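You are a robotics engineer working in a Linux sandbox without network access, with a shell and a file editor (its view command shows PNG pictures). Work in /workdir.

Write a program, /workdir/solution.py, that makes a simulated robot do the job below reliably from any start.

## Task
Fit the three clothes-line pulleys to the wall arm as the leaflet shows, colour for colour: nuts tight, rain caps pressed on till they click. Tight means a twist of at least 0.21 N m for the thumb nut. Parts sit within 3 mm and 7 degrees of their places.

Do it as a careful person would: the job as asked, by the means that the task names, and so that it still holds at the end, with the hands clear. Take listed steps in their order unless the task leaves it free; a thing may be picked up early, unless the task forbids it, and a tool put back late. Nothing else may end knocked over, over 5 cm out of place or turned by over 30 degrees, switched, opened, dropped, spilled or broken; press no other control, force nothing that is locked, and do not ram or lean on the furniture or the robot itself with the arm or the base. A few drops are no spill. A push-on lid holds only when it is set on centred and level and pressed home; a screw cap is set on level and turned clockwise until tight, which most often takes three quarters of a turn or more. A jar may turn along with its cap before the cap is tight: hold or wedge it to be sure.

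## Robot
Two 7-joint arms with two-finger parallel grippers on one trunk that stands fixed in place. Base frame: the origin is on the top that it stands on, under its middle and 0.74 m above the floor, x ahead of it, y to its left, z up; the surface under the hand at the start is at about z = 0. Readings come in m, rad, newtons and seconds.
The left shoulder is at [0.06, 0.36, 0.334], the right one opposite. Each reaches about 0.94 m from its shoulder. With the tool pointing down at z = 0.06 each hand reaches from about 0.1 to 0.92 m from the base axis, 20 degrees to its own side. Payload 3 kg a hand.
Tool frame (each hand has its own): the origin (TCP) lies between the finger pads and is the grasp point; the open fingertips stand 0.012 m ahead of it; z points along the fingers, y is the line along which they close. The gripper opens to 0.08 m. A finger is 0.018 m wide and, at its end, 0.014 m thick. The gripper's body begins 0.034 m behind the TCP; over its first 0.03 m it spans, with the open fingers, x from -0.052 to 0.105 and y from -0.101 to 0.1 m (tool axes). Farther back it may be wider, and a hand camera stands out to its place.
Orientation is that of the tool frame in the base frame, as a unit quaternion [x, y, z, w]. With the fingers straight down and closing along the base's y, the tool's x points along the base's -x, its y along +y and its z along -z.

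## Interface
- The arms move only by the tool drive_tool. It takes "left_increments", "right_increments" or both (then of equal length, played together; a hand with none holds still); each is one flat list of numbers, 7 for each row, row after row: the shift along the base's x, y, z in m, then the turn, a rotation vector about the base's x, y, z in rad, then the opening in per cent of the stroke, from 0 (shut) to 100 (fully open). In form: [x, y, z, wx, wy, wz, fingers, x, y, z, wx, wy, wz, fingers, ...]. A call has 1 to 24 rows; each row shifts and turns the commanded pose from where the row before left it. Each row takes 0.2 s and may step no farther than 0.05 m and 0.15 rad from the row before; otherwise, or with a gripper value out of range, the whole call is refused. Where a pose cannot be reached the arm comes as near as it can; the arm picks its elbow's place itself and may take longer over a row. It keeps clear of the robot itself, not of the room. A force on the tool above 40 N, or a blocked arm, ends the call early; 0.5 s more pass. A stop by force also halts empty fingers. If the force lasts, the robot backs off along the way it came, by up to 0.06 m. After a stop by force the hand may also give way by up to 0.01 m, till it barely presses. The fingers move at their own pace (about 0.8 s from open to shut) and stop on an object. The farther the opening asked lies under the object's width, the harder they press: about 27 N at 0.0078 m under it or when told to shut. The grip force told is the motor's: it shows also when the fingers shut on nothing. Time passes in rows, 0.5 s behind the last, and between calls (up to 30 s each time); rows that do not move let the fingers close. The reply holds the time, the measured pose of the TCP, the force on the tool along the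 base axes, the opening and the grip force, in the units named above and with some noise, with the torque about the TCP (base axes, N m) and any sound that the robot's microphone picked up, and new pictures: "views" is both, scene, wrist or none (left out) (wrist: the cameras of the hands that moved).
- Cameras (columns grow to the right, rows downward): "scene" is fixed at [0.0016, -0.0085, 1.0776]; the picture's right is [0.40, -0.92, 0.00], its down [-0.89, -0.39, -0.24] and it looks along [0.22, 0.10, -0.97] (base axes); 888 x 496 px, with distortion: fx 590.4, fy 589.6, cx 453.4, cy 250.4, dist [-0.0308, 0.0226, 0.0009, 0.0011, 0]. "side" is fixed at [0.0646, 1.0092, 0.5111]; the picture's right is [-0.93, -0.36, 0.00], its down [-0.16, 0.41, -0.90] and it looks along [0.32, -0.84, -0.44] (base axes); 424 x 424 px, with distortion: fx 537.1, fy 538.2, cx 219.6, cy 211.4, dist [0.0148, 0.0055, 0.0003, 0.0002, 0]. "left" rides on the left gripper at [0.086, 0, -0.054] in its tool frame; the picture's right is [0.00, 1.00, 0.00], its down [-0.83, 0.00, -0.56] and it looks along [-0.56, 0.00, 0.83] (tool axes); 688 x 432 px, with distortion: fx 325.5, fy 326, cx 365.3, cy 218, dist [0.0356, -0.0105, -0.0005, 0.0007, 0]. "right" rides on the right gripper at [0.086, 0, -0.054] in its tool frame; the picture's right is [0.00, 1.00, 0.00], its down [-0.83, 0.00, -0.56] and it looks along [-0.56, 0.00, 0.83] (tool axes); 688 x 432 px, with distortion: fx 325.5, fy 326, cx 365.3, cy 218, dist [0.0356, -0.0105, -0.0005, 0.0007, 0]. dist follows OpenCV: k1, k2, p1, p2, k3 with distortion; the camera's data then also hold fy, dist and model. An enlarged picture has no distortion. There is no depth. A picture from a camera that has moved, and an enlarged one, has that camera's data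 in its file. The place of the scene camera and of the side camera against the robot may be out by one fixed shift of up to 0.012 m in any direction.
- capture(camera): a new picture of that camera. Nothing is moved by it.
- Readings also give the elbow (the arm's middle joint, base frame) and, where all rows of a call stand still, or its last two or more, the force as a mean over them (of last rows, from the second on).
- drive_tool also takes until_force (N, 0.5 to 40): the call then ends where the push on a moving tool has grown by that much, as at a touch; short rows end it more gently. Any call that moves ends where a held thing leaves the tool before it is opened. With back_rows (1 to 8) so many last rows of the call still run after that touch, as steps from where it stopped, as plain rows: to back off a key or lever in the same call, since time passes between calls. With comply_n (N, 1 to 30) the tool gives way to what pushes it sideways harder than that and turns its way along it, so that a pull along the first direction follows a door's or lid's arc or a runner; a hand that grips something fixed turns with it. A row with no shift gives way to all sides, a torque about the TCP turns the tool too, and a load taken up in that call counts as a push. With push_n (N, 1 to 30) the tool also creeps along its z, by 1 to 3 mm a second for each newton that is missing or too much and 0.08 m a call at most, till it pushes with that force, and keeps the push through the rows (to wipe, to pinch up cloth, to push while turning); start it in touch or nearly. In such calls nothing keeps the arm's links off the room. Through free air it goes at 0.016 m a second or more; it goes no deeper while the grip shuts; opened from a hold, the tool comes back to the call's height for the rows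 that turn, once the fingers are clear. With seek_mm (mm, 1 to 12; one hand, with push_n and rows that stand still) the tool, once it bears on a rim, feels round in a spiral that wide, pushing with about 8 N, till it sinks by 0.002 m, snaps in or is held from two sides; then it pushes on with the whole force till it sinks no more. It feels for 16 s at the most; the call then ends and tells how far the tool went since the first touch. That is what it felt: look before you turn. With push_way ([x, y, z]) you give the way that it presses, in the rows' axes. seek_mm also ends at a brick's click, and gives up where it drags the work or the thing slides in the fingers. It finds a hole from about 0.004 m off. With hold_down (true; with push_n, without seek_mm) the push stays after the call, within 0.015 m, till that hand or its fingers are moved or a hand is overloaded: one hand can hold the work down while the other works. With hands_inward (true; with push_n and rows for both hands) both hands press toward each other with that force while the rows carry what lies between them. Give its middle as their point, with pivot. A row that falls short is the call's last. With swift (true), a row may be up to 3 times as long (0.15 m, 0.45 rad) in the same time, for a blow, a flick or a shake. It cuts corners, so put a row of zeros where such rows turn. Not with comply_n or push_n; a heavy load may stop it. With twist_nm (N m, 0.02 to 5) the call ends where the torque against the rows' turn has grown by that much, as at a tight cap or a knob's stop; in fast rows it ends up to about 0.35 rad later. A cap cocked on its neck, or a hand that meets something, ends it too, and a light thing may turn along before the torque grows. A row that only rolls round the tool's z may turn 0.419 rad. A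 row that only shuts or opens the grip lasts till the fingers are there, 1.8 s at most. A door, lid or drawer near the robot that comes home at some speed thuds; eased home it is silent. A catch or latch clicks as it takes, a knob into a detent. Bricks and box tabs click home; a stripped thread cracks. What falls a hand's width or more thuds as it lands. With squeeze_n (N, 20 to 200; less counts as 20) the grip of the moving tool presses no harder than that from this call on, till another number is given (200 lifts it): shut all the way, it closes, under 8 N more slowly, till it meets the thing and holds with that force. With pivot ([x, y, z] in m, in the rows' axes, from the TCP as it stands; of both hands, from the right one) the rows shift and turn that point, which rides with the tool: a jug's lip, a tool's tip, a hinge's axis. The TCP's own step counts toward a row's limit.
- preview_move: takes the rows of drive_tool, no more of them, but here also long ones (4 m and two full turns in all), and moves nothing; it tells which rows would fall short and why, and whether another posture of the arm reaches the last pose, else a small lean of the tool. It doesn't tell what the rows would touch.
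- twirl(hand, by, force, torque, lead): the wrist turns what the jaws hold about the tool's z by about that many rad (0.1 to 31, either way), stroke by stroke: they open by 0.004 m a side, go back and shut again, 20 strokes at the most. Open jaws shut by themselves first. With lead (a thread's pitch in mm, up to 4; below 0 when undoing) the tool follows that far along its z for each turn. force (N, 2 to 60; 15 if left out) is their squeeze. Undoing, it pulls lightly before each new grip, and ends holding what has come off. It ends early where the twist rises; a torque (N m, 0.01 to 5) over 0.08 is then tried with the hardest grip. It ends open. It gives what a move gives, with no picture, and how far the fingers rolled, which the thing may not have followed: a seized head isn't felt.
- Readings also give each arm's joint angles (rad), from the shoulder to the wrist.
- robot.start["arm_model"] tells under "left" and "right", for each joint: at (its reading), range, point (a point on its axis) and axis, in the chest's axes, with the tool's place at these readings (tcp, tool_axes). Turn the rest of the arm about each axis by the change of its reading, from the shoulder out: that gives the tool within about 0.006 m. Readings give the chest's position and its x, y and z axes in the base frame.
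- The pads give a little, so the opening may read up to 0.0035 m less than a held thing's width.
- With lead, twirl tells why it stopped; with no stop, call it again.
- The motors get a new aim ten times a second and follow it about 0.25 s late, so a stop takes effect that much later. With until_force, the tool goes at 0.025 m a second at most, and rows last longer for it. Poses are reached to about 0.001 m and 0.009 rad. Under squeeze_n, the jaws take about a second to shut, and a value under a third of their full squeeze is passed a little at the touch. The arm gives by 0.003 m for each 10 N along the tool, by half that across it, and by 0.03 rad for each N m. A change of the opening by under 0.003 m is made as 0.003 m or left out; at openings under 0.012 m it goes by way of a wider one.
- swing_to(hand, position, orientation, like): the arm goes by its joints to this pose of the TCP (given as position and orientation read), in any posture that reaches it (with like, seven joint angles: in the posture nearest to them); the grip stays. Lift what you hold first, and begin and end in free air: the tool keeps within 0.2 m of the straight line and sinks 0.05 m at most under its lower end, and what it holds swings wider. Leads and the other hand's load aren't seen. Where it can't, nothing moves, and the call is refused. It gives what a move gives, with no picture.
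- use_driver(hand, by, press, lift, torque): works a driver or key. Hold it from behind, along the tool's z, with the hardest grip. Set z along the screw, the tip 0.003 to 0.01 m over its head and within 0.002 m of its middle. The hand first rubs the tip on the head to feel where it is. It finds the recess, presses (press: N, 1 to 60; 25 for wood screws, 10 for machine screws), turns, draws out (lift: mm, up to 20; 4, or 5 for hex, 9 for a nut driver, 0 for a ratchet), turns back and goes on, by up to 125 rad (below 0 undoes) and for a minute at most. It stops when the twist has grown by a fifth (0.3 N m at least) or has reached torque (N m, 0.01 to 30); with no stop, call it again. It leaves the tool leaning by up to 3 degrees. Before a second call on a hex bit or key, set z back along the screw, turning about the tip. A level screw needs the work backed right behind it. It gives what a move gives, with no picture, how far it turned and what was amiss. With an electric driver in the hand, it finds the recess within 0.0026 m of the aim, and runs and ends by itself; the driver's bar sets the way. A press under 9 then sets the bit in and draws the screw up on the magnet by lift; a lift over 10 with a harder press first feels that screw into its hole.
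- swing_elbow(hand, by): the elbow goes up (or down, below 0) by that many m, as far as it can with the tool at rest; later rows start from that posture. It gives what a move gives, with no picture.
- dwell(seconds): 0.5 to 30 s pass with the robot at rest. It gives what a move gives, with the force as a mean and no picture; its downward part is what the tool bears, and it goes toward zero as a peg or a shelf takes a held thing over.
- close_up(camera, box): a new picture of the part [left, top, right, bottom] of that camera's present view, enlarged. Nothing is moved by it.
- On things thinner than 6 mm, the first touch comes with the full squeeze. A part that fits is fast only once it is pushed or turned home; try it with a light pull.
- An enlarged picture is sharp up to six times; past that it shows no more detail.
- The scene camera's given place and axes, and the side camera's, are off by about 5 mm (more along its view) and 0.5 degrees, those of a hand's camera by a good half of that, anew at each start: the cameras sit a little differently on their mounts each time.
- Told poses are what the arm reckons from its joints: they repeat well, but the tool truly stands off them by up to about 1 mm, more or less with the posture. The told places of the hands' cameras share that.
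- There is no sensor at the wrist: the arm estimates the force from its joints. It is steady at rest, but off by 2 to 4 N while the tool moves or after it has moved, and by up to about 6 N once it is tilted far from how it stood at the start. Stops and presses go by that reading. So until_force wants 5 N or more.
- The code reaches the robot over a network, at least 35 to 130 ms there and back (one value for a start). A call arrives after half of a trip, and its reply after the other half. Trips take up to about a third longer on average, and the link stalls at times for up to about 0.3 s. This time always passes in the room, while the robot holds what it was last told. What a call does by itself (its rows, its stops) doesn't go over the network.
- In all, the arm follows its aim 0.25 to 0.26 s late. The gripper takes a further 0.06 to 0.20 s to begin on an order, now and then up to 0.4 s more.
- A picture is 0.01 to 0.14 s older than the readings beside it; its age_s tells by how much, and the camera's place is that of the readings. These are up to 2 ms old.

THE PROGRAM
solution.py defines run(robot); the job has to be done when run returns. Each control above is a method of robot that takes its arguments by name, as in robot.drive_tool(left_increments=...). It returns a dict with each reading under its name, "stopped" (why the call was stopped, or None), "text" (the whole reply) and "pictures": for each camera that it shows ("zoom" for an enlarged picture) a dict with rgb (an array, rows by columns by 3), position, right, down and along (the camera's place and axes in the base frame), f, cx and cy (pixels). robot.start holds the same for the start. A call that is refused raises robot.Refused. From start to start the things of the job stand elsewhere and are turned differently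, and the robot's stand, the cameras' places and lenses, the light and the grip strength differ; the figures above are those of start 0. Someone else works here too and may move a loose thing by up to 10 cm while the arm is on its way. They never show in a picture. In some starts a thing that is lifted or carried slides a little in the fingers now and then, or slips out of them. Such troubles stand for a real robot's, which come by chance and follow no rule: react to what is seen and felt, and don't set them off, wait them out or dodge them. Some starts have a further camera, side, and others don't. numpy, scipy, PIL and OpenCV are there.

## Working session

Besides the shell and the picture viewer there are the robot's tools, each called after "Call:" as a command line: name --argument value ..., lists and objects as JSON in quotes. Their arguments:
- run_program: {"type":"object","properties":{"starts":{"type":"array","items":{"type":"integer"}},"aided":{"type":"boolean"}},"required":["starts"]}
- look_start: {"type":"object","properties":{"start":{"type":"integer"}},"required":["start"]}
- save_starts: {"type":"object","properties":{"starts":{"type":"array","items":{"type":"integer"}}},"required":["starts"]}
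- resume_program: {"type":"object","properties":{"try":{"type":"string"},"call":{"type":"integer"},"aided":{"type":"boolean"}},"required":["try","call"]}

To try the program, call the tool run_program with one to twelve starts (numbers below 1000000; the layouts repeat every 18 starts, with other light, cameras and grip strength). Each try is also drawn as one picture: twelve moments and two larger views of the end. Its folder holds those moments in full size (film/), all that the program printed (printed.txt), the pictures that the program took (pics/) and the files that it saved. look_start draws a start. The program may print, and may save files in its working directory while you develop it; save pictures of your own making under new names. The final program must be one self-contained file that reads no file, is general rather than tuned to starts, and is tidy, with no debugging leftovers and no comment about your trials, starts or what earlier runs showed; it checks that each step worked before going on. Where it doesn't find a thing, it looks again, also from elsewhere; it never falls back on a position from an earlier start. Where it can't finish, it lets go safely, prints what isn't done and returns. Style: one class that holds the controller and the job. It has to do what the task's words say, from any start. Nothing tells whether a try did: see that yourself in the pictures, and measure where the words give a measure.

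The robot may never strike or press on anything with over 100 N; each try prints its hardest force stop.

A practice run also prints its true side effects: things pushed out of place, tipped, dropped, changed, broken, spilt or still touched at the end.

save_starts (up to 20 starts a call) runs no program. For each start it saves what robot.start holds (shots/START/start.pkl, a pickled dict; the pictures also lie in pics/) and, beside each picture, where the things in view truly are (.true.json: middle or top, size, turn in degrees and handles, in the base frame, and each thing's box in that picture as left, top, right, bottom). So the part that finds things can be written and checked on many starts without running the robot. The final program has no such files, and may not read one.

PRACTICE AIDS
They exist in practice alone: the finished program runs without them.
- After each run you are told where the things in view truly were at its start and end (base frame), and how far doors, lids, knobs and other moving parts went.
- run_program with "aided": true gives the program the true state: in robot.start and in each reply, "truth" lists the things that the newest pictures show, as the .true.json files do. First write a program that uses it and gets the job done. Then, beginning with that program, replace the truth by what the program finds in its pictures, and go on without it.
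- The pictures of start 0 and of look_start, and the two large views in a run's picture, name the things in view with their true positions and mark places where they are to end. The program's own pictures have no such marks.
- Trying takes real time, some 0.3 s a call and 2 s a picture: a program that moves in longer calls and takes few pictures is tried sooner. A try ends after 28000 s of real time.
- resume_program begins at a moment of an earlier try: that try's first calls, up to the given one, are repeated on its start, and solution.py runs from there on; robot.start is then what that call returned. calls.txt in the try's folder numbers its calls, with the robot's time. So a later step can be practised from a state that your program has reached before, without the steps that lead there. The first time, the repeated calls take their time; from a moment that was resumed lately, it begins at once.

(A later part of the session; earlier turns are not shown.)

```bash
cd /workdir; sed -n 420,740p src/d_job.py
```

```text
    def set_down(self, hand):
        """Stands the carried part on a free place, as upright as the hand can hold it."""
        kind, held, cloud = self.carried.kind, self.carried.held, self.cloud()
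        spots = lattice((0.11, 0.4), 0.02) + (0.33, self.arm[1, 3])
        free = cKDTree(cloud[:, :2]).query(spots)[0] - np.hypot(*kind.skin[:, :2].T).max()
        awkward = 0.01 / np.clip(free, 1e-6, 0.05) + 4 * np.abs(np.linalg.norm(spots - SHOULDER[hand][:2], axis=1) - 0.45)
        spots = [spots[i] for i in np.argsort(awkward)[:30:3] if free[i] > 0.01]
        upright = wrap(np.arctan2(held[0, 2], -held[2, 2]) + 1) - 1
        for lean in sorted(np.radians(np.arange(-40, 51, 5)), key=lambda lean: abs(lean - upright)):
            low = carry(hand_pose((0, 0, 0), 0, lean) @ held, kind.skin)[:, 2].min()
            poses = [hand_pose((*spot, self.floor_at((*spot, 0)) - low), yaw, lean) for spot in spots for yaw in np.arange(12) * np.pi / 6]
            cost, goal = easiest(hand, poses or [self.aim[hand]], min(OPEN, kind.width + 0.01), cloud)
            if poses and cost < 4 and self.reaches(hand, goal):
                self.unclear.append(goal[:2, 3])
                self.travel(hand, shifted(goal, 0.025 * UP))
                self.feel_down(hand, shifted(goal, -6 * MM * UP), 6)
                return self.let_go(hand)
        raise Stuck("there is no place to set the %s down" % kind.name)

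    # ------------------------------------------------------------ putting it on

    def measure_held(self, view, hand, kind, held):
        """The part's pose in the hand: it may have slid or swung between the pads."""
        swings = [about(PAD, spin(1, angle)) for angle in np.radians(np.arange(-48, 49, 4))]
        rolls = [flat(0, 0, 0, yaw) for yaw in ((0, -0.17, 0.17) if kind is NUT else (0,))]
        freedom = [MM, 3 * MM, 3 * MM, 0.05, 0.01, 0.1 if kind is NUT else 0.02]

        def look_for(tried, half):
            poses = [self.tool[hand] @ swing @ held @ roll for swing in tried for roll in rolls]
            return locate(kind.shape, poses, [view], [half] * 3, MM, freedom)

        pose, share = look_for([np.eye(4)], 2 * MM)
        if share < 0.55:
            swung, swung_share = look_for(swings, 0.01)
            if swung_share > share + 0.15:
                pose, share = swung, swung_share
        if share < 0.3:
            raise Mishap("the %s can't be made out in the fingers" % kind.name)
        return invert(self.tool[hand]) @ pose

    def put_pose(self, hand, stud):
        cost, pose = self.plan_put(hand, self.carried.kind, stud, self.carried.held, self.cloud())
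        if cost == np.inf:
            raise Mishap("the %s sits too crooked in the fingers" % self.carried.kind.name)
        return pose

    def line_up(self, hand, stud):
        """Holds the carried part just over the stud, by sight. Gives the hand's pose that would
        have its foot on the table."""
        part, kind, hover = self.carried, self.carried.kind, STUD_TOP + 0.018
        self.travel(hand, shifted(self.put_pose(hand, stud), (hover - kind.lowered) * UP))
        for _ in range(6):
            self.check_hold(hand, kind)
            ends = [(x, y, BEAM_TOP) for x in (-0.04, 0.04) for y in (-0.02, 0.02)]
            close = self.look(hand, np.vstack([carry(self.tool[hand] @ part.held, kind.skin), carry(self.on_stud(stud, 0), ends)]))
            part.held = self.measure_held(close, hand, kind, part.held)
            pose = self.tool[hand] @ part.held
            if tilt_of(pose) > 0.12:
                self.travel(hand, shifted(self.put_pose(hand, stud), (hover - kind.lowered) * UP))
                continue
            place = self.on_stud(stud, 0, self.measure_arm([self.look(hand), close], [(kind.shape, pose)]))
            turn = wrap(yaw_of(place) - yaw_of(pose), np.pi) if kind is GUARD else 0
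            base = frame(place[:3, 3], spin(2, turn) @ turned(np.cross(pose[:3, 2], UP)) @ pose[:3, :3]) @ invert(part.held)
            if not apart(self.tool[hand], shifted(base, hover * UP), 3 * MM, 0.04):
                return base
            self.move_to(hand, shifted(base, hover * UP))
        raise Mishap("the %s won't line up with its stud" % kind.name)

    def thread_on(self, hand, kind, base):
        """Takes the carried part down its stud, feeling for the way where it catches. Tells whether it is on."""
        def foot():
            return self.tool[hand][2, 3] - base[2, 3]

        def down_to(height):
            return shifted(self.aim[hand], (base[2, 3] + height - self.aim[hand][2, 3]) * UP)

        entry = STUD_TOP - kind.mouth
        self.move_to(hand, shifted(base, (STUD_TOP + 3 * MM) * UP))
        if kind is GUARD and self.feel_down(hand, down_to(entry + 3 * MM), 9, step=4 * MM):
            return False
        if self.feel_down(hand, down_to(entry - 5 * MM), 7, step=MM) and foot() > entry - 4 * MM:
            self.drive(hand, [], rest=2, push_n=8, seek_mm=3, push_way=[0, 0, -1])
            self.check_hold(hand, kind)
            if foot() > entry - 4 * MM:
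                return False
        if kind is CAP and not self.clicked:
            self.feel_down(hand, down_to(kind.seat - 0.008), 28, step=MM)
        elif foot() > kind.lowered + MM:
            self.feel_down(hand, down_to(kind.lowered - 1.5 * MM), 9, step=2.5 * MM)
        if kind is GUARD and foot() > kind.seat + 2.5 * MM:
            self.push(hand, down_to(kind.seat - 1.5 * MM), 12, 0.05, (base @ self.carried.held)[:3, 3])
        self.check_hold(hand, kind)
        return kind is not GUARD or foot() < kind.seat + 2.5 * MM

    def put(self, hand, stud):
        for nudge in (0.2, 1.2, -0.8, 2.2, -1.8):
            base = self.line_up(hand, stud)
            if self.thread_on(hand, self.carried.kind, shifted(base, nudge * MM * unit(base[:3, 0] * (1, 1, 0)))):
                return self.let_go(hand)
        raise Mishap("the %s won't go onto its stud" % self.carried.kind.name)

    def see_on_stud(self, hand, kind, stud):
        """The pose of a part on a stud, from the table under that stud; None if it isn't on it."""
        self.set_fingers(hand, OPEN)
        ends = [(x, y, z) for x in (-0.04, 0.04) for y in (-0.03, 0.03) for z in (BEAM_TOP, STUD_TOP + 0.015)]
        close = self.look(hand, carry(self.on_stud(stud, 0), ends))
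        arm = self.measure_arm([self.look(hand), close], [(kind.shape, self.on_stud(stud, kind.lowered))])
        span = (STUD_TOP - kind.mouth - kind.seat) / 2
        top = kind.height * UP
        poses = [self.on_stud(stud, kind.seat + span, arm) @ flat(0, 0, 0, yaw) @ about(top, spin(0, tilt))
                 for yaw in kind.rests[0].yaws for tilt in ((0, -0.2, 0.2) if kind is GUARD else (0,))]
        for askew in (0.05 if kind is GUARD else 0.01, 0.1):
            pose, share = locate(kind.shape, poses, [close], (MM, MM, span + 2 * MM), 0.8 * MM,
                                 [MM, MM, 3 * MM, askew, askew, 0.1], [(self.assembly(), arm)])
            pose = invert(self.on_stud(stud, 0, arm)) @ pose
            if share > 0.4 and np.linalg.norm(carry(pose, top)[:2]) < 3 * MM:
                return pose
        return None

    # ------------------------------------------------------------ making it fast

    def upright_hand(self, stud):
        """The hand for work that wants the fingers straight down over a stud."""
        def room(hand):
            bearing, radius = to_polar(hand, self.on_stud(stud, 0))[:2]
            return joint_room(hand, from_polar(hand, (bearing, radius, CLEAR_HEIGHT, -0.8 * SIDE[hand], 0)))
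        return self.working if room(self.working) > 0.15 else max(SIDE, key=room)

    def press(self, kind, stud, foot):
        """Presses a part down with the flat fingertips, beside the stud. Tells whether it did so with full force."""
        hand = self.upright_hand(stud)
        gap = 0.0 if kind is CAP else 0.009 if kind is BUSH else 0.024
        top = self.on_stud(stud, kind.seat + kind.height)[:3, 3]
        cloud = self.cloud()
        cloud = cloud[np.linalg.norm(cloud[:, :2] - top[:2], axis=1) > 0.03]
        poses = [pose_at(top, FINGERTIP, yaw, 0) for yaw in np.radians(np.arange(0, 360, 15))]
        home = easiest(hand, poses, gap, cloud)[1]
        self.opening[hand] = gap
        self.travel(hand, raised(home))
        self.feel_down(hand, shifted(home, (foot - kind.seat + 2 * MM) * UP), 15, step=4 * MM)
        firm = self.push(hand, shifted(home, -0.018 * UP), PRESS)
        self.lift(hand)
        return firm

    def put_again(self, kind, stud, pose):
        """Takes a part that sits badly off its stud and puts it on anew."""
        place = self.on_stud(stud, pose[2, 3]) @ flat(0, 0, 0, yaw_of(pose))
        part = Bag(kind=kind, rest=kind.rests[0], place=place, pose=place, doubtful=False, colour=None)
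        plan = self.choose(kind, [part], [stud])
        if plan is None:
            raise Stuck("the %s sits badly and can't be reached" % kind.name)
        self.opening[plan.hand] = OPEN
        self.travel(plan.hand, shifted(plan.grasp, 0.04 * UP))
        self.grip(plan.hand, kind, plan.grasp, invert(plan.grasp) @ self.on_stud(stud, 0) @ pose)
        self.feel_down(plan.hand, raised(self.aim[plan.hand]), 15, step=4 * MM)
        self.put(plan.hand, stud)

    def twist_held(self, hand):
        """Turns a nut slowly on by one flat. Gives the twist that it withstood, or 0 if it went along."""
        torques, gaps = [], []
        for _ in range(14):
            self.drive(hand, [self.aim[hand] @ flat(0, 0, 0, 0.045)], rest=0)
            torques.append(self.readings[hand + "_wrist_torque"][2])
            gaps.append(self.gap(hand))
        return np.ptp(torques) if np.ptp(gaps) > 0.3 * MM else 0.0

    def screw_down(self, stud, foot):
        """Turns a nut clockwise, stroke by stroke. Tells whether it got tight."""
        hand, loose = self.upright_hand(stud), NUT.width + 0.012
        bearing, radius = to_polar(hand, self.on_stud(stud, 0))[:2]

        def at(yaw, to_go):
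            return from_polar(hand, (bearing, radius, NUT.seat + 0.0165 + max(0, to_go) * PITCH / (2 * np.pi), yaw, 0))

        def roll(start, end, step, to_go, lead):
            yaws = np.linspace(start, end, int(abs(end - start) / step) + 2)
            self.move(hand, [at(yaw, to_go + lead * (yaw - start)) for yaw in yaws])

        cloud = self.cloud()
        yaws = np.arange(-2.6, 2.61, 0.1) - 0.8 * SIDE[hand]
        usable = np.array([joint_room(hand, at(yaw, 0)) > 0.12 and clearance(at(yaw, 0), loose, cloud) > 2 * MM for yaw in yaws])
        yaws = max(np.split(yaws[usable], np.flatnonzero(np.diff(np.flatnonzero(usable)) > 1) + 1), key=len)
        if len(yaws) < 10:
            raise Stuck("there is no room to turn the thumb nut")
        first, stroke = yaws[-1], yaws[-1] - yaws[0]
        to_go, tight = (foot - NUT.seat) / PITCH * 2 * np.pi, False
        self.opening[hand] = loose
        self.travel(hand, raised(at(first, to_go)))
        self.feel_down(hand, at(first, to_go), 8, step=4 * MM)
        while not tight and to_go > -9:
            self.set_fingers(hand, 0, squeeze_n=30)
            self.check_hold(hand, NUT)
            turn = min(stroke - 0.7, max(to_go + 1.5, 2.5)) if to_go < stroke else stroke
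            roll(first, first - turn, 0.26, to_go, 1)
            to_go -= turn
            tight = to_go < 0 and self.twist_held(hand) > TIGHT
            self.set_fingers(hand, loose)
            if not tight:
                roll(to_polar(hand, self.aim[hand])[3], first, 0.38, to_go, 0)
        self.lift(hand)
        return tight

    def make_fast(self, kind, stud):
        """Gets a part that was let go on a stud all the way home. Tells whether it is on the stud."""
        tight, firm_presses = False, 0
        for _ in range(6):
            pose = self.see_on_stud(self.working, kind, stud)
            if pose is None:
                return False
            foot = carry(pose, kind.skin)[:, 2].max() - kind.height
            fast = {NUT: tight, CAP: self.clicked or firm_presses > 1, GUARD: abs(wrap(yaw_of(pose), np.pi)) < 0.05}
            if fast.get(kind, True) and foot < kind.seat + kind.slack + MM * firm_presses:
                self.stacks[stud].append(kind)
                return True
            if kind is NUT:
                tight = self.screw_down(stud, foot)
            elif kind is GUARD:
                self.put_again(kind, stud, pose)
            else:
                firm_presses = min(2, firm_presses + self.press(kind, stud, foot))
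        raise Stuck("the %s won't go home" % kind.name)

    # ------------------------------------------------------------ the steps

    def withdraw(self):
        """Gets the working hand clear, without dropping what it carries."""
        if self.carried and self.gap(self.working) > 0.01:
            self.lift(self.working)
        else:
            self.let_go(self.working)
        self.untwist(self.working)

    def next_kind(self):
        return next((kind for kind in STEPS if any(kind not in stack for stack in self.stacks)), None)

    def put_right(self):
        """Deals with what an attempt that went wrong has left."""
        if self.begun is not None:
            self.find_arm(self.working)
        if self.carried:
            self.set_down(self.working)
            if self.begun is not None and self.stacks[self.begun][-1:] == [GUARD]:
                self.stacks[self.begun].pop()  # it may have left its slots, so it is checked again
            else:
                self.begun = None
        if self.begun is not None:
            self.go_over_stud(self.working, self.begun)
            if not self.make_fast(STEPS[len(self.stacks[self.begun])], self.begun):
                self.unclear.append(self.on_stud(self.begun, 0)[:2, 3])
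            self.begun = None
        while self.unclear:
            self.scan(self.working, *self.unclear[-1])
            self.unclear.pop()

    def search_for(self, kind, studs):
        for hand in sorted(SIDE, key=lambda hand: hand != self.working):
            for x, y in OUTLOOKS[hand]:
                self.scan(hand, x, y)
                plan = self.choose(kind, self.loose, studs)
                if plan:
                    return plan
        raise Stuck("no %s can be found and reached" % kind.name)

    def fit_parts(self, count):
        """Goes on, in the leaflet's order, till so many parts are home."""
        for _ in range(7):
            self.put_right()
            if sum(map(len, self.stacks)) >= count:
                return
            kind = self.next_kind()
            studs = [stud for stud, stack in enumerate(self.stacks) if kind not in stack]
            plan = self.choose(kind, self.loose, studs) or self.search_for(kind, studs)
            self.unclear = [plan.part.place[:2, 3]]
            self.pick(plan)
            if plan.part.rest.upset:
                self.unclear = []
                continue
            self.begun, self.clicked = plan.stud, False
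            self.put(plan.hand, plan.stud)
            if self.make_fast(kind, plan.stud):
                self.begun, self.unclear = None, []
        raise Stuck("too many attempts with one part")

    def persist(self, action, *arguments):
        for _ in range(10):
            try:
                return action(*arguments)
            except (Mishap, self.robot.Refused) as mishap:
                print("Trying again:", mishap)
                self.withdraw()
        raise Stuck("too many mishaps")

    def leave(self):
        """Ends with empty hands, clear of the work."""
        self.withdraw()
        if self.carried:
            self.set_down(self.working)
        self.park(self.working)

    def run(self):
        try:
            self.persist(self.survey)
            for done in range(len(STUDS) * len(STEPS)):
                self.persist(self.fit_parts, done + 1)
            print("All three pulleys are fitted.")
        except (Stuck, self.robot.Refused) as reason:
            print("Not finished:", reason)
            for stud, stack in enumerate(self.stacks):
                print("Stud %d still lacks:" % (stud + 1), ", ".join(kind.name for kind in STEPS[len(stack):]) or "nothing")
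        try:
            self.persist(self.leave)
        except (Stuck, self.robot.Refused) as reason:
            print("The hand could not be cleared:", reason)


def run(robot):
    PulleyFitter(robot).run()
```

```bash
cd /workdir; cat src/a_core.py
```

```text
import functools
import itertools
from types import SimpleNamespace as Bag

import cv2
import numpy as np
from scipy.spatial import cKDTree
from scipy.spatial.transform import Rotation

MM = 0.001
UP = np.array([0.0, 0.0, 1.0])


# ---------------------------------------------------------------- geometry

def unit(v):
    return v / (np.linalg.norm(v, axis=-1, keepdims=True) + 1e-12)


def wrap(angle, period=2 * np.pi):
    return (angle + period / 2) % period - period / 2


def spin(axis, angle):
    """Rotation matrices about the x (0), y (1) or z (2) axis; angle may be an array."""
    angle = np.asarray(angle, float)
    i, j = (axis + 1) % 3, (axis + 2) % 3
    m = np.zeros(angle.shape + (3, 3))
    m[..., axis, axis] = 1
    m[..., i, i] = m[..., j, j] = np.cos(angle)
    m[..., j, i] = np.sin(angle)
    m[..., i, j] = -np.sin(angle)
    return m


def frame(position=(0, 0, 0), axes=np.eye(3)):
    pose = np.eye(4)
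    pose[:3, :3], pose[:3, 3] = axes, position
    return pose


def flat(x, y, z=0.0, yaw=0.0):
    return frame((x, y, z), spin(2, yaw))


def about(point, axes):
    """The motion that turns round a point."""
    return frame(point - axes @ point, axes)


def invert(pose):
    return frame(-pose[:3, :3].T @ pose[:3, 3], pose[:3, :3].T)


def carry(pose, points):
    return np.asarray(points) @ pose[:3, :3].T + pose[:3, 3]


def shifted(pose, by):
    return frame(pose[:3, 3] + by, pose[:3, :3])


def levelled(pose, z=0.0):
    return flat(pose[0, 3], pose[1, 3], z, yaw_of(pose))


def rotvec(axes):
    return Rotation.from_matrix(axes).as_rotvec()


def turned(vector):
    return Rotation.from_rotvec(vector).as_matrix()


def yaw_of(pose):
    return np.arctan2(pose[1, 0], pose[0, 0])


def tilt_of(pose):
    return np.arccos(np.clip(pose[2, 2], -1, 1))


def apart(a, b, length, angle):
    """Whether two poses differ by more than a length or an angle."""
    return np.linalg.norm(a[:3, 3] - b[:3, 3]) > length or np.linalg.norm(rotvec(a[:3, :3] @ b[:3, :3].T)) > angle


def straight(start, goal, step, turn=0.1):
    """Poses on the straight way from start to goal."""
    way, twist = goal[:3, 3] - start[:3, 3], rotvec(goal[:3, :3] @ start[:3, :3].T)
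    count = int(max(np.linalg.norm(way) / step, np.linalg.norm(twist) / turn)) + 1
    return [frame(start[:3, 3] + t * way, turned(t * twist) @ start[:3, :3]) for t in np.arange(1, count + 1) / count]


# ---------------------------------------------------------------- shapes

def make_shape(rings=(), lines=(), walls=(), boxes=(), step=1.5):
    """A model, given in mm: circles (x, radius, z) and lines (a, b[, step]) that show as
    edges, and the upright cylinders (x, radius, z0, z1) and boxes (low, high) it is made of."""
    points, tangents = [np.zeros((0, 3))], [np.zeros((0, 3))]
    for x, radius, z in rings:
        a = np.linspace(0, 2 * np.pi, int(np.clip(2 * np.pi * radius / step, 14, 64)), endpoint=False)
        points.append(np.c_[x + radius * np.cos(a), radius * np.sin(a), z + 0 * a])
        tangents.append(np.c_[-np.sin(a), np.cos(a), 0 * a])
    for a, b, *own in lines:
        a, b = np.array(a, float), np.array(b, float)
        length = np.linalg.norm(b - a)
        count = max(2, int(length / (own[0] if own else step)))
        inset = min(1.5 / length, 0.35)
        points.append(a + np.linspace(inset, 1 - inset, count)[:, None] * (b - a))
        tangents.append(np.tile(unit(b - a), (count, 1)))
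    return Bag(points=np.vstack(points) * MM, tangents=np.vstack(tangents),
               walls=np.reshape(walls, (-1, 4)) * MM, boxes=np.reshape(boxes, (-1, 2, 3)) * MM, play=0.06 * MM)


def rectangle(x0, x1, y0, y1, z, step=1.5):
    corners = [(x0, y0, z), (x1, y0, z), (x1, y1, z), (x0, y1, z)]
    return [(corners[i - 1], corners[i], step) for i in range(4)]


def join(pieces):
    """One shape made of upright (shape, x, z) pieces that sit with a little play."""
    return Bag(points=np.vstack([s.points + (x, 0, z) for s, x, z in pieces]),
               tangents=np.vstack([s.tangents for s, _, _ in pieces]),
               walls=np.vstack([s.walls + (x, 0, z, z) for s, x, z in pieces]),
               boxes=np.vstack([s.boxes + (x, 0, z) for s, x, z in pieces]), play=0.2 * MM)


def outline(shape, eye):
    """Points and directions of the edges and silhouettes that a shape shows to an eye in its own frame."""
    points, tangents = [shape.points], [shape.tangents]
    for x, radius, z0, z1 in shape.walls:
        away = np.array([eye[0] - x, eye[1]])
        reach = np.linalg.norm(away)
        if z1 - z0 < 6 * MM or reach < 2.5 * radius:
            continue
        z = np.arange(z0 + 1.5 * MM, z1 - 1.4 * MM, max(1.5 * MM, (z1 - z0) / 14))
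        for side in (-1, 1):
            a = np.arctan2(away[1], away[0]) + side * np.arccos(radius / reach)
            points.append(np.c_[0 * z + x + radius * np.cos(a), 0 * z + radius * np.sin(a), z])
            tangents.append(np.tile(UP, (len(z), 1)))
    points, tangents = np.vstack(points), np.vstack(tangents)
    keep = ~blocked(shape, points, eye, -0.15 * MM)
    return points[keep], tangents[keep]


def distance(shape, points):
    """Signed distance from points in a shape's frame to its body."""
    best = np.full(points.shape[:-1], 1.0)
    outside = [np.stack([np.hypot(points[..., 0] - x, points[..., 1]) - radius,
                         np.abs(points[..., 2] - (z0 + z1) / 2) - (z1 - z0) / 2], -1)
               for x, radius, z0, z1 in shape.walls]
    outside += [np.abs(points - (low + high) / 2) - (high - low) / 2 for low, high in shape.boxes]
    for d in outside:
        best = np.minimum(best, np.linalg.norm(np.maximum(d, 0), axis=-1) + np.minimum(d.max(-1), 0))
    return best


def skin(shape, step=5 * MM):
    """Points all over a shape's surface."""
    def spread(low, high):
        return np.linspace(low, high, int((high - low) / step) + 2)

    points = [np.stack(np.meshgrid(*map(spread, low, high)), -1).reshape(-1, 3) for low, high in shape.boxes]
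    for x, radius, z0, z1 in shape.walls:
        for r, z in itertools.product(spread(0, radius), spread(z0, z1)):
            points.append(spin(2, spread(0, 2 * np.pi * r) / max(r, 1e-6)) @ (r, 0, z) + (x, 0, 0))
    points = np.vstack(points)
    return points[distance(shape, points) > -1e-5]


def blocked(shape, points, eye, grow):
    """Which points (in a shape's frame) the shape, grown by that much, hides from the eye."""
    way = eye - points
    way = np.where(np.abs(way) < 1e-9, 1e-9, way)
    hit = np.zeros(len(points), bool)
    for low, high in shape.boxes:
        a, b = (low - grow - points) / way, (high + grow - points) / way
        hit |= np.maximum(np.minimum(a, b).max(1), 0) < np.minimum(np.maximum(a, b).min(1), 1)
    for x, radius, z0, z1 in shape.walls:
        p = points[:, :2] - (x, 0)
        square = (way[:, :2] ** 2).sum(1)
        middle = -(p * way[:, :2]).sum(1) / square
        half = np.sqrt(np.maximum(middle ** 2 - ((p ** 2).sum(1) - (radius + grow) ** 2) / square, 0))
        a, b = (z0 - grow - points[:, 2]) / way[:, 2], (z1 + grow - points[:, 2]) / way[:, 2]
        hit |= (np.max([np.minimum(a, b), middle - half, 0 * a], 0)
                < np.min([np.maximum(a, b), middle + half, 0 * a + 1], 0))
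    return hit


FINGER_EDGES = [((6.2, 0.5, 12.2), (9.2, 9.6, 9.8)), ((8.4, 14.35, 10.3), (8.7, 14.4, -5.3)),
                ((8.95, 8.15, -5.25), (-8.9, 8.1, -5.35)), ((-8.8, 0.3, -4.9), (-8.95, 8.5, -5.05)),
                ((-9.15, 0.13, -4.95), (-9.05, 0.04, 1.45)), ((8.75, 0.2, -4.95), (9.0, 8.3, -5.15)),
                ((9.0, 15.55, -5.55), (9.75, 21.25, -15.2)), ((8.85, 8.0, -5.45), (10.2, 16.9, -20.9)),
                ((-9.15, 8.15, -5.65), (-9.7, 12.4, -13.1))]
FINGER_BOXES = [((-9, -0.5, -5.5), (9, 14.5, 12)), ((-10, 8, -13), (10, 20, -5)),
                ((-10.5, 12, -22), (10.5, 25, -13)), ((-10.5, 13, -34), (10.5, 27, -22))]


@functools.lru_cache(None)
def finger_shapes(gap):
    """The fingers at an opening: their edges as the hand's camera sees them, and their bodies."""
    def both(pairs):
        return [[(x, side * (y + gap / MM / 2), z) for x, y, z in pair] for pair in pairs for side in (-1, 1)]
    return make_shape(lines=both(FINGER_EDGES), step=1.0), make_shape(boxes=np.sort(both(FINGER_BOXES), 1))


# ---------------------------------------------------------------- pictures

def make_view(picture, mount=np.eye(4), screens=()):
    """An undistorted picture with its camera, corrected by mount, and the (shape, pose) pairs
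    that hide things in it."""
    u, _, vt = np.linalg.svd(np.array([picture["right"], picture["down"], picture["along"]]).T)
    lens = np.array([[picture["f"], 0, picture["cx"]], [0, picture.get("fy", picture["f"]), picture["cy"]], [0, 0, 1]])
    rgb = np.ascontiguousarray(picture["rgb"])
    if "dist" in picture:
        maps = cv2.initUndistortRectifyMap(lens, np.array(picture["dist"]), None, lens, rgb.shape[1::-1], cv2.CV_32FC1)
        rgb = cv2.remap(rgb, *maps, cv2.INTER_CUBIC, borderMode=cv2.BORDER_REPLICATE)
    return Bag(rgb=rgb, tone=cv2.GaussianBlur(np.sqrt(rgb.astype(np.float32) + 8) * 16, (0, 0), 0.7),
               pose=frame(picture["position"], u @ vt) @ mount, lens=lens, screens=list(screens), fields={})


def project(view, points):
    rays = (np.asarray(points) - view.pose[:3, 3]) @ view.pose[:3, :3] @ view.lens.T
    return rays[..., :2] / np.maximum(rays[..., 2:], 1e-3)


def pixels_per_metre(view, points):
    return view.lens[0, 0] / np.linalg.norm(points - view.pose[:3, 3], axis=-1)


def sample(image, pixels):
    pixels = np.asarray(pixels, np.float32)
    return cv2.remap(image, pixels[..., 0], pixels[..., 1], cv2.INTER_LINEAR, borderMode=cv2.BORDER_REPLICATE)


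def in_sight(view, points, others=()):
    pixels = project(view, points)
    seen = np.all((pixels > 3) & (pixels < np.array(view.rgb.shape[1::-1]) - 4), 1)
    for shape, pose in [*view.screens, *others]:
        back = invert(pose)
        seen &= ~blocked(shape, carry(back, points), carry(back, view.pose[:3, 3]), 0.6 * MM)
    return seen


def visible_outline(view, shape, pose, others=()):
    points, tangents = outline(shape, carry(invert(pose), view.pose[:3, 3]))
    keep = in_sight(view, carry(pose, points), others)
    return points[keep], tangents[keep]


def find_edges(view, points, tangents, reach):
    """Looks across each model edge, up to reach (m) away, for an edge in the picture that runs
    the same way. Gives its pixel, the normal, the pixels to a metre there and its strength."""
    pixels = project(view, points)
    along = unit(project(view, points + tangents * 1e-4) - pixels)
    normals = along[:, ::-1] * (-1, 1)
    scale = pixels_per_metre(view, points)
    width = max(1.5, reach * np.median(scale))
    offsets = np.arange(-np.ceil(width) - 1, np.ceil(width) + 1.1, 0.5)
    spread = max(1.0, 0.5 * MM * np.median(scale))
    lanes = [sample(view.tone, (pixels + k * spread * along)[:, None] + offsets[:, None] * normals[:, None])
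             for k in (-1, -0.5, 0, 0.5, 1)]
    profile = np.mean(lanes, 0)
    slope = np.linalg.norm(profile[:, 2:] - profile[:, :-2], axis=2)
    aside = np.linalg.norm(lanes[-1] - lanes[0], axis=2)[:, 2:-2] / (2 * spread)
    offsets, middle = offsets[2:-2], slope[:, 1:-1]
    peaks = (middle >= slope[:, 2:]) & (middle > slope[:, :-2]) & (aside < 0.6 * middle)
    merit = peaks * np.sqrt(middle) * np.exp(-0.5 * (offsets / width) ** 2)
    rows, best = np.arange(len(points)), merit.argmax(1)
    a, b, c = (slope[rows, best + k] for k in range(3))
    offset = offsets[best] + np.clip(0.25 * (a - c) / np.minimum(a - 2 * b + c, -1e-6), -0.5, 0.5)
    return pixels + offset[:, None] * normals, normals, scale, b * (merit.max(1) > 0)


def fit(shape, pose, views, freedom, reaches, others=()):
    """Moves a shape from pose till its edges lie on those in the views. freedom is how far it may
    be off, along and about its own axes. Gives the pose and the share of its edges that were found,
    taken in the direction where it is least."""
    change, freedom = np.zeros(6), np.array(freedom, float)

    def at(change):
        return pose @ frame(change[:3], turned(change[3:]))

    for reach in reaches:
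        marks = []
        for view in views:
            now = at(change)
            points, tangents = visible_outline(view, shape, now, others)
            if len(points):
                marks.append((view, points, *find_edges(view, carry(now, points), tangents @ now[:3, :3].T, reach)))
        if sum(len(mark[1]) for mark in marks) < 12:
            return pose, 0.0
        scale = np.concatenate([mark[4] for mark in marks])
        strength = np.concatenate([mark[5] for mark in marks])
        noise = np.hypot(0.25, shape.play * scale)

        def misses(change):
            now = at(change)
            return np.concatenate([((project(view, carry(now, points)) - found) * normals).sum(1)
                                   for view, points, found, normals, _, _ in marks])

        miss = misses(change)
        slopes = np.array([(misses(change + step) - miss) / 1e-5 for step in np.eye(6) * 1e-5]).T
        step = np.zeros(6)
        for share_of_reach in (0.6, 0.4, 0.25, 0.15, 0.1):
            width = np.maximum(share_of_reach * reach * scale, 1.5 * noise)
            weight = np.clip(strength / 6 - 0.3, 0, 1) / (1 + ((miss + slopes @ step) / width) ** 2) ** 2 / width ** 2
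            step = -np.linalg.solve(slopes.T @ (slopes * weight[:, None]) + np.diag(freedom ** -2),
                                    slopes.T @ (weight * miss) + change / freedom ** 2)
        change = change + step
    met = (np.abs(miss + slopes @ step) < 2.5 * noise) & (strength > 2.5)
    facing = (np.vstack([mark[3] for mark in marks]) @ spin(2, np.arange(6) * np.pi / 6)[:, 0, :2].T) ** 2
    return at(change), (met @ facing / (facing.sum(0) + 0.5)).min()


def edge_field(view, blur):
    """Twice the direction of each pixel's edge as a vector: near 1 long at a clear edge, else short."""
    if blur not in view.fields:
        gx, gy = (cv2.Sobel(view.tone, cv2.CV_32F, dx, 1 - dx, scale=0.125) for dx in (1, 0))
        xx, yy, xy = (gx * gx).sum(2), (gy * gy).sum(2), (gx * gy).sum(2)
        size = np.sqrt(xx + yy)
        crest = np.clip((size - cv2.GaussianBlur(size, (0, 0), 2.0)) / (0.25 * size + 0.7), 0, 1)
        field = np.dstack([xx - yy, 2 * xy]) * (crest / (xx + yy + 6.0))[..., None]
        view.fields[blur] = cv2.GaussianBlur(field, (0, 0), blur) * np.float32(max(1.0, blur))
    return view.fields[blur]


def lattice(half, step):
    axes = [np.arange(-int(h / step), int(h / step) + 1) * step for h in half]
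    return np.stack(np.meshgrid(*axes, indexing="ij"), -1).reshape(-1, len(half))


def match(view, field, points, tangents, shifts):
    """How well edges of the picture run along the model's, for each shift of the model."""
    t = unit(project(view, points + tangents * 1e-4) - project(view, points))
    wanted = np.float32([t[:, 1] ** 2 - t[:, 0] ** 2, -2 * t[:, 0] * t[:, 1]])
    into = view.pose[:3, :3] @ view.lens.T
    rays, moves = np.float32((points - view.pose[:3, 3]) @ into).T, np.float32(shifts @ into).T[..., None]
    scores = []
    for i in range(0, len(shifts), 2000):
        u, v, depth = (moves[k, i:i + 2000] + rays[k] for k in range(3))
        depth = np.maximum(depth, np.float32(1e-3))
        found = cv2.remap(field, u / depth, v / depth, cv2.INTER_LINEAR)
        scores.append(np.maximum(found[..., 0] * wanted[0] + found[..., 1] * wanted[1], 0).mean(1))
    return np.concatenate(scores)


def search(shape, poses, view, half, step, others=(), keep=4):
    """Tries the poses at shifts of up to half along the base axes, and gives the best few
    that lie apart."""
    shifts = lattice(half, step)
    field = edge_field(view, max(0.7, round(0.45 * step * pixels_per_metre(view, poses[0][:3, 3]), 1)))
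    places, scores, turns = [], [], []
    for pose in poses:
        eye = carry(invert(pose), view.pose[:3, 3])
        points, tangents = visible_outline(view, shape, pose, others) if max(half) < 0.03 else outline(shape, eye)
        if len(points) < 10:
            continue
        order = np.argsort(np.arange(len(points)) * 0.618034 % 1)
        points, tangents, tried = carry(pose, points[order]), tangents[order] @ pose[:3, :3].T, shifts
        if len(shifts) > 1500:
            tried = shifts[np.argpartition(-match(view, field, points[:28], tangents[:28], shifts), 700)[:700]]
        scores.append(match(view, field, points[:130], tangents[:130], tried))
        places.append(tried + pose[:3, 3])
        turns += [pose[:3, :3]] * len(tried)
    if not turns:
        return []
    places, scores, best = np.vstack(places), np.concatenate(scores), []
    for _ in range(keep):
        i = scores.argmax()
        if scores[i] > 0:
            best.append(frame(places[i], turns[i]))
            scores[np.linalg.norm(places - places[i], axis=1) < max(2.1 * step, max(half) / 20)] = 0
    return best


def candidates(shape, poses, views, half, step, freedom, others=(), keep=4):
    """A coarse search in the first view, then a fine fit in all. Gives (pose, share) pairs, the best first."""
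    reaches = [r for r in (5 * MM, 3 * MM, 2 * MM) if r < 1.6 * step] + [1.2 * MM, 0.7 * MM, 0.4 * MM, 0.3 * MM]
    found = [fit(shape, start, views, freedom, reaches, others) for start in search(shape, poses, views[0], half, step, others, keep)]
    if step > 2.5 * MM:
        found = [max(rough, locate(shape, [rough[0]], views, (1.5 * step, 1.5 * step, 0), MM, freedom, others, 2), key=share_of)
                 for rough in found]
    return sorted(found + [(poses[0], 0.0)], key=share_of, reverse=True)


def locate(*args, **options):
    return candidates(*args, **options)[0]


def share_of(found):
    return found[1]
```

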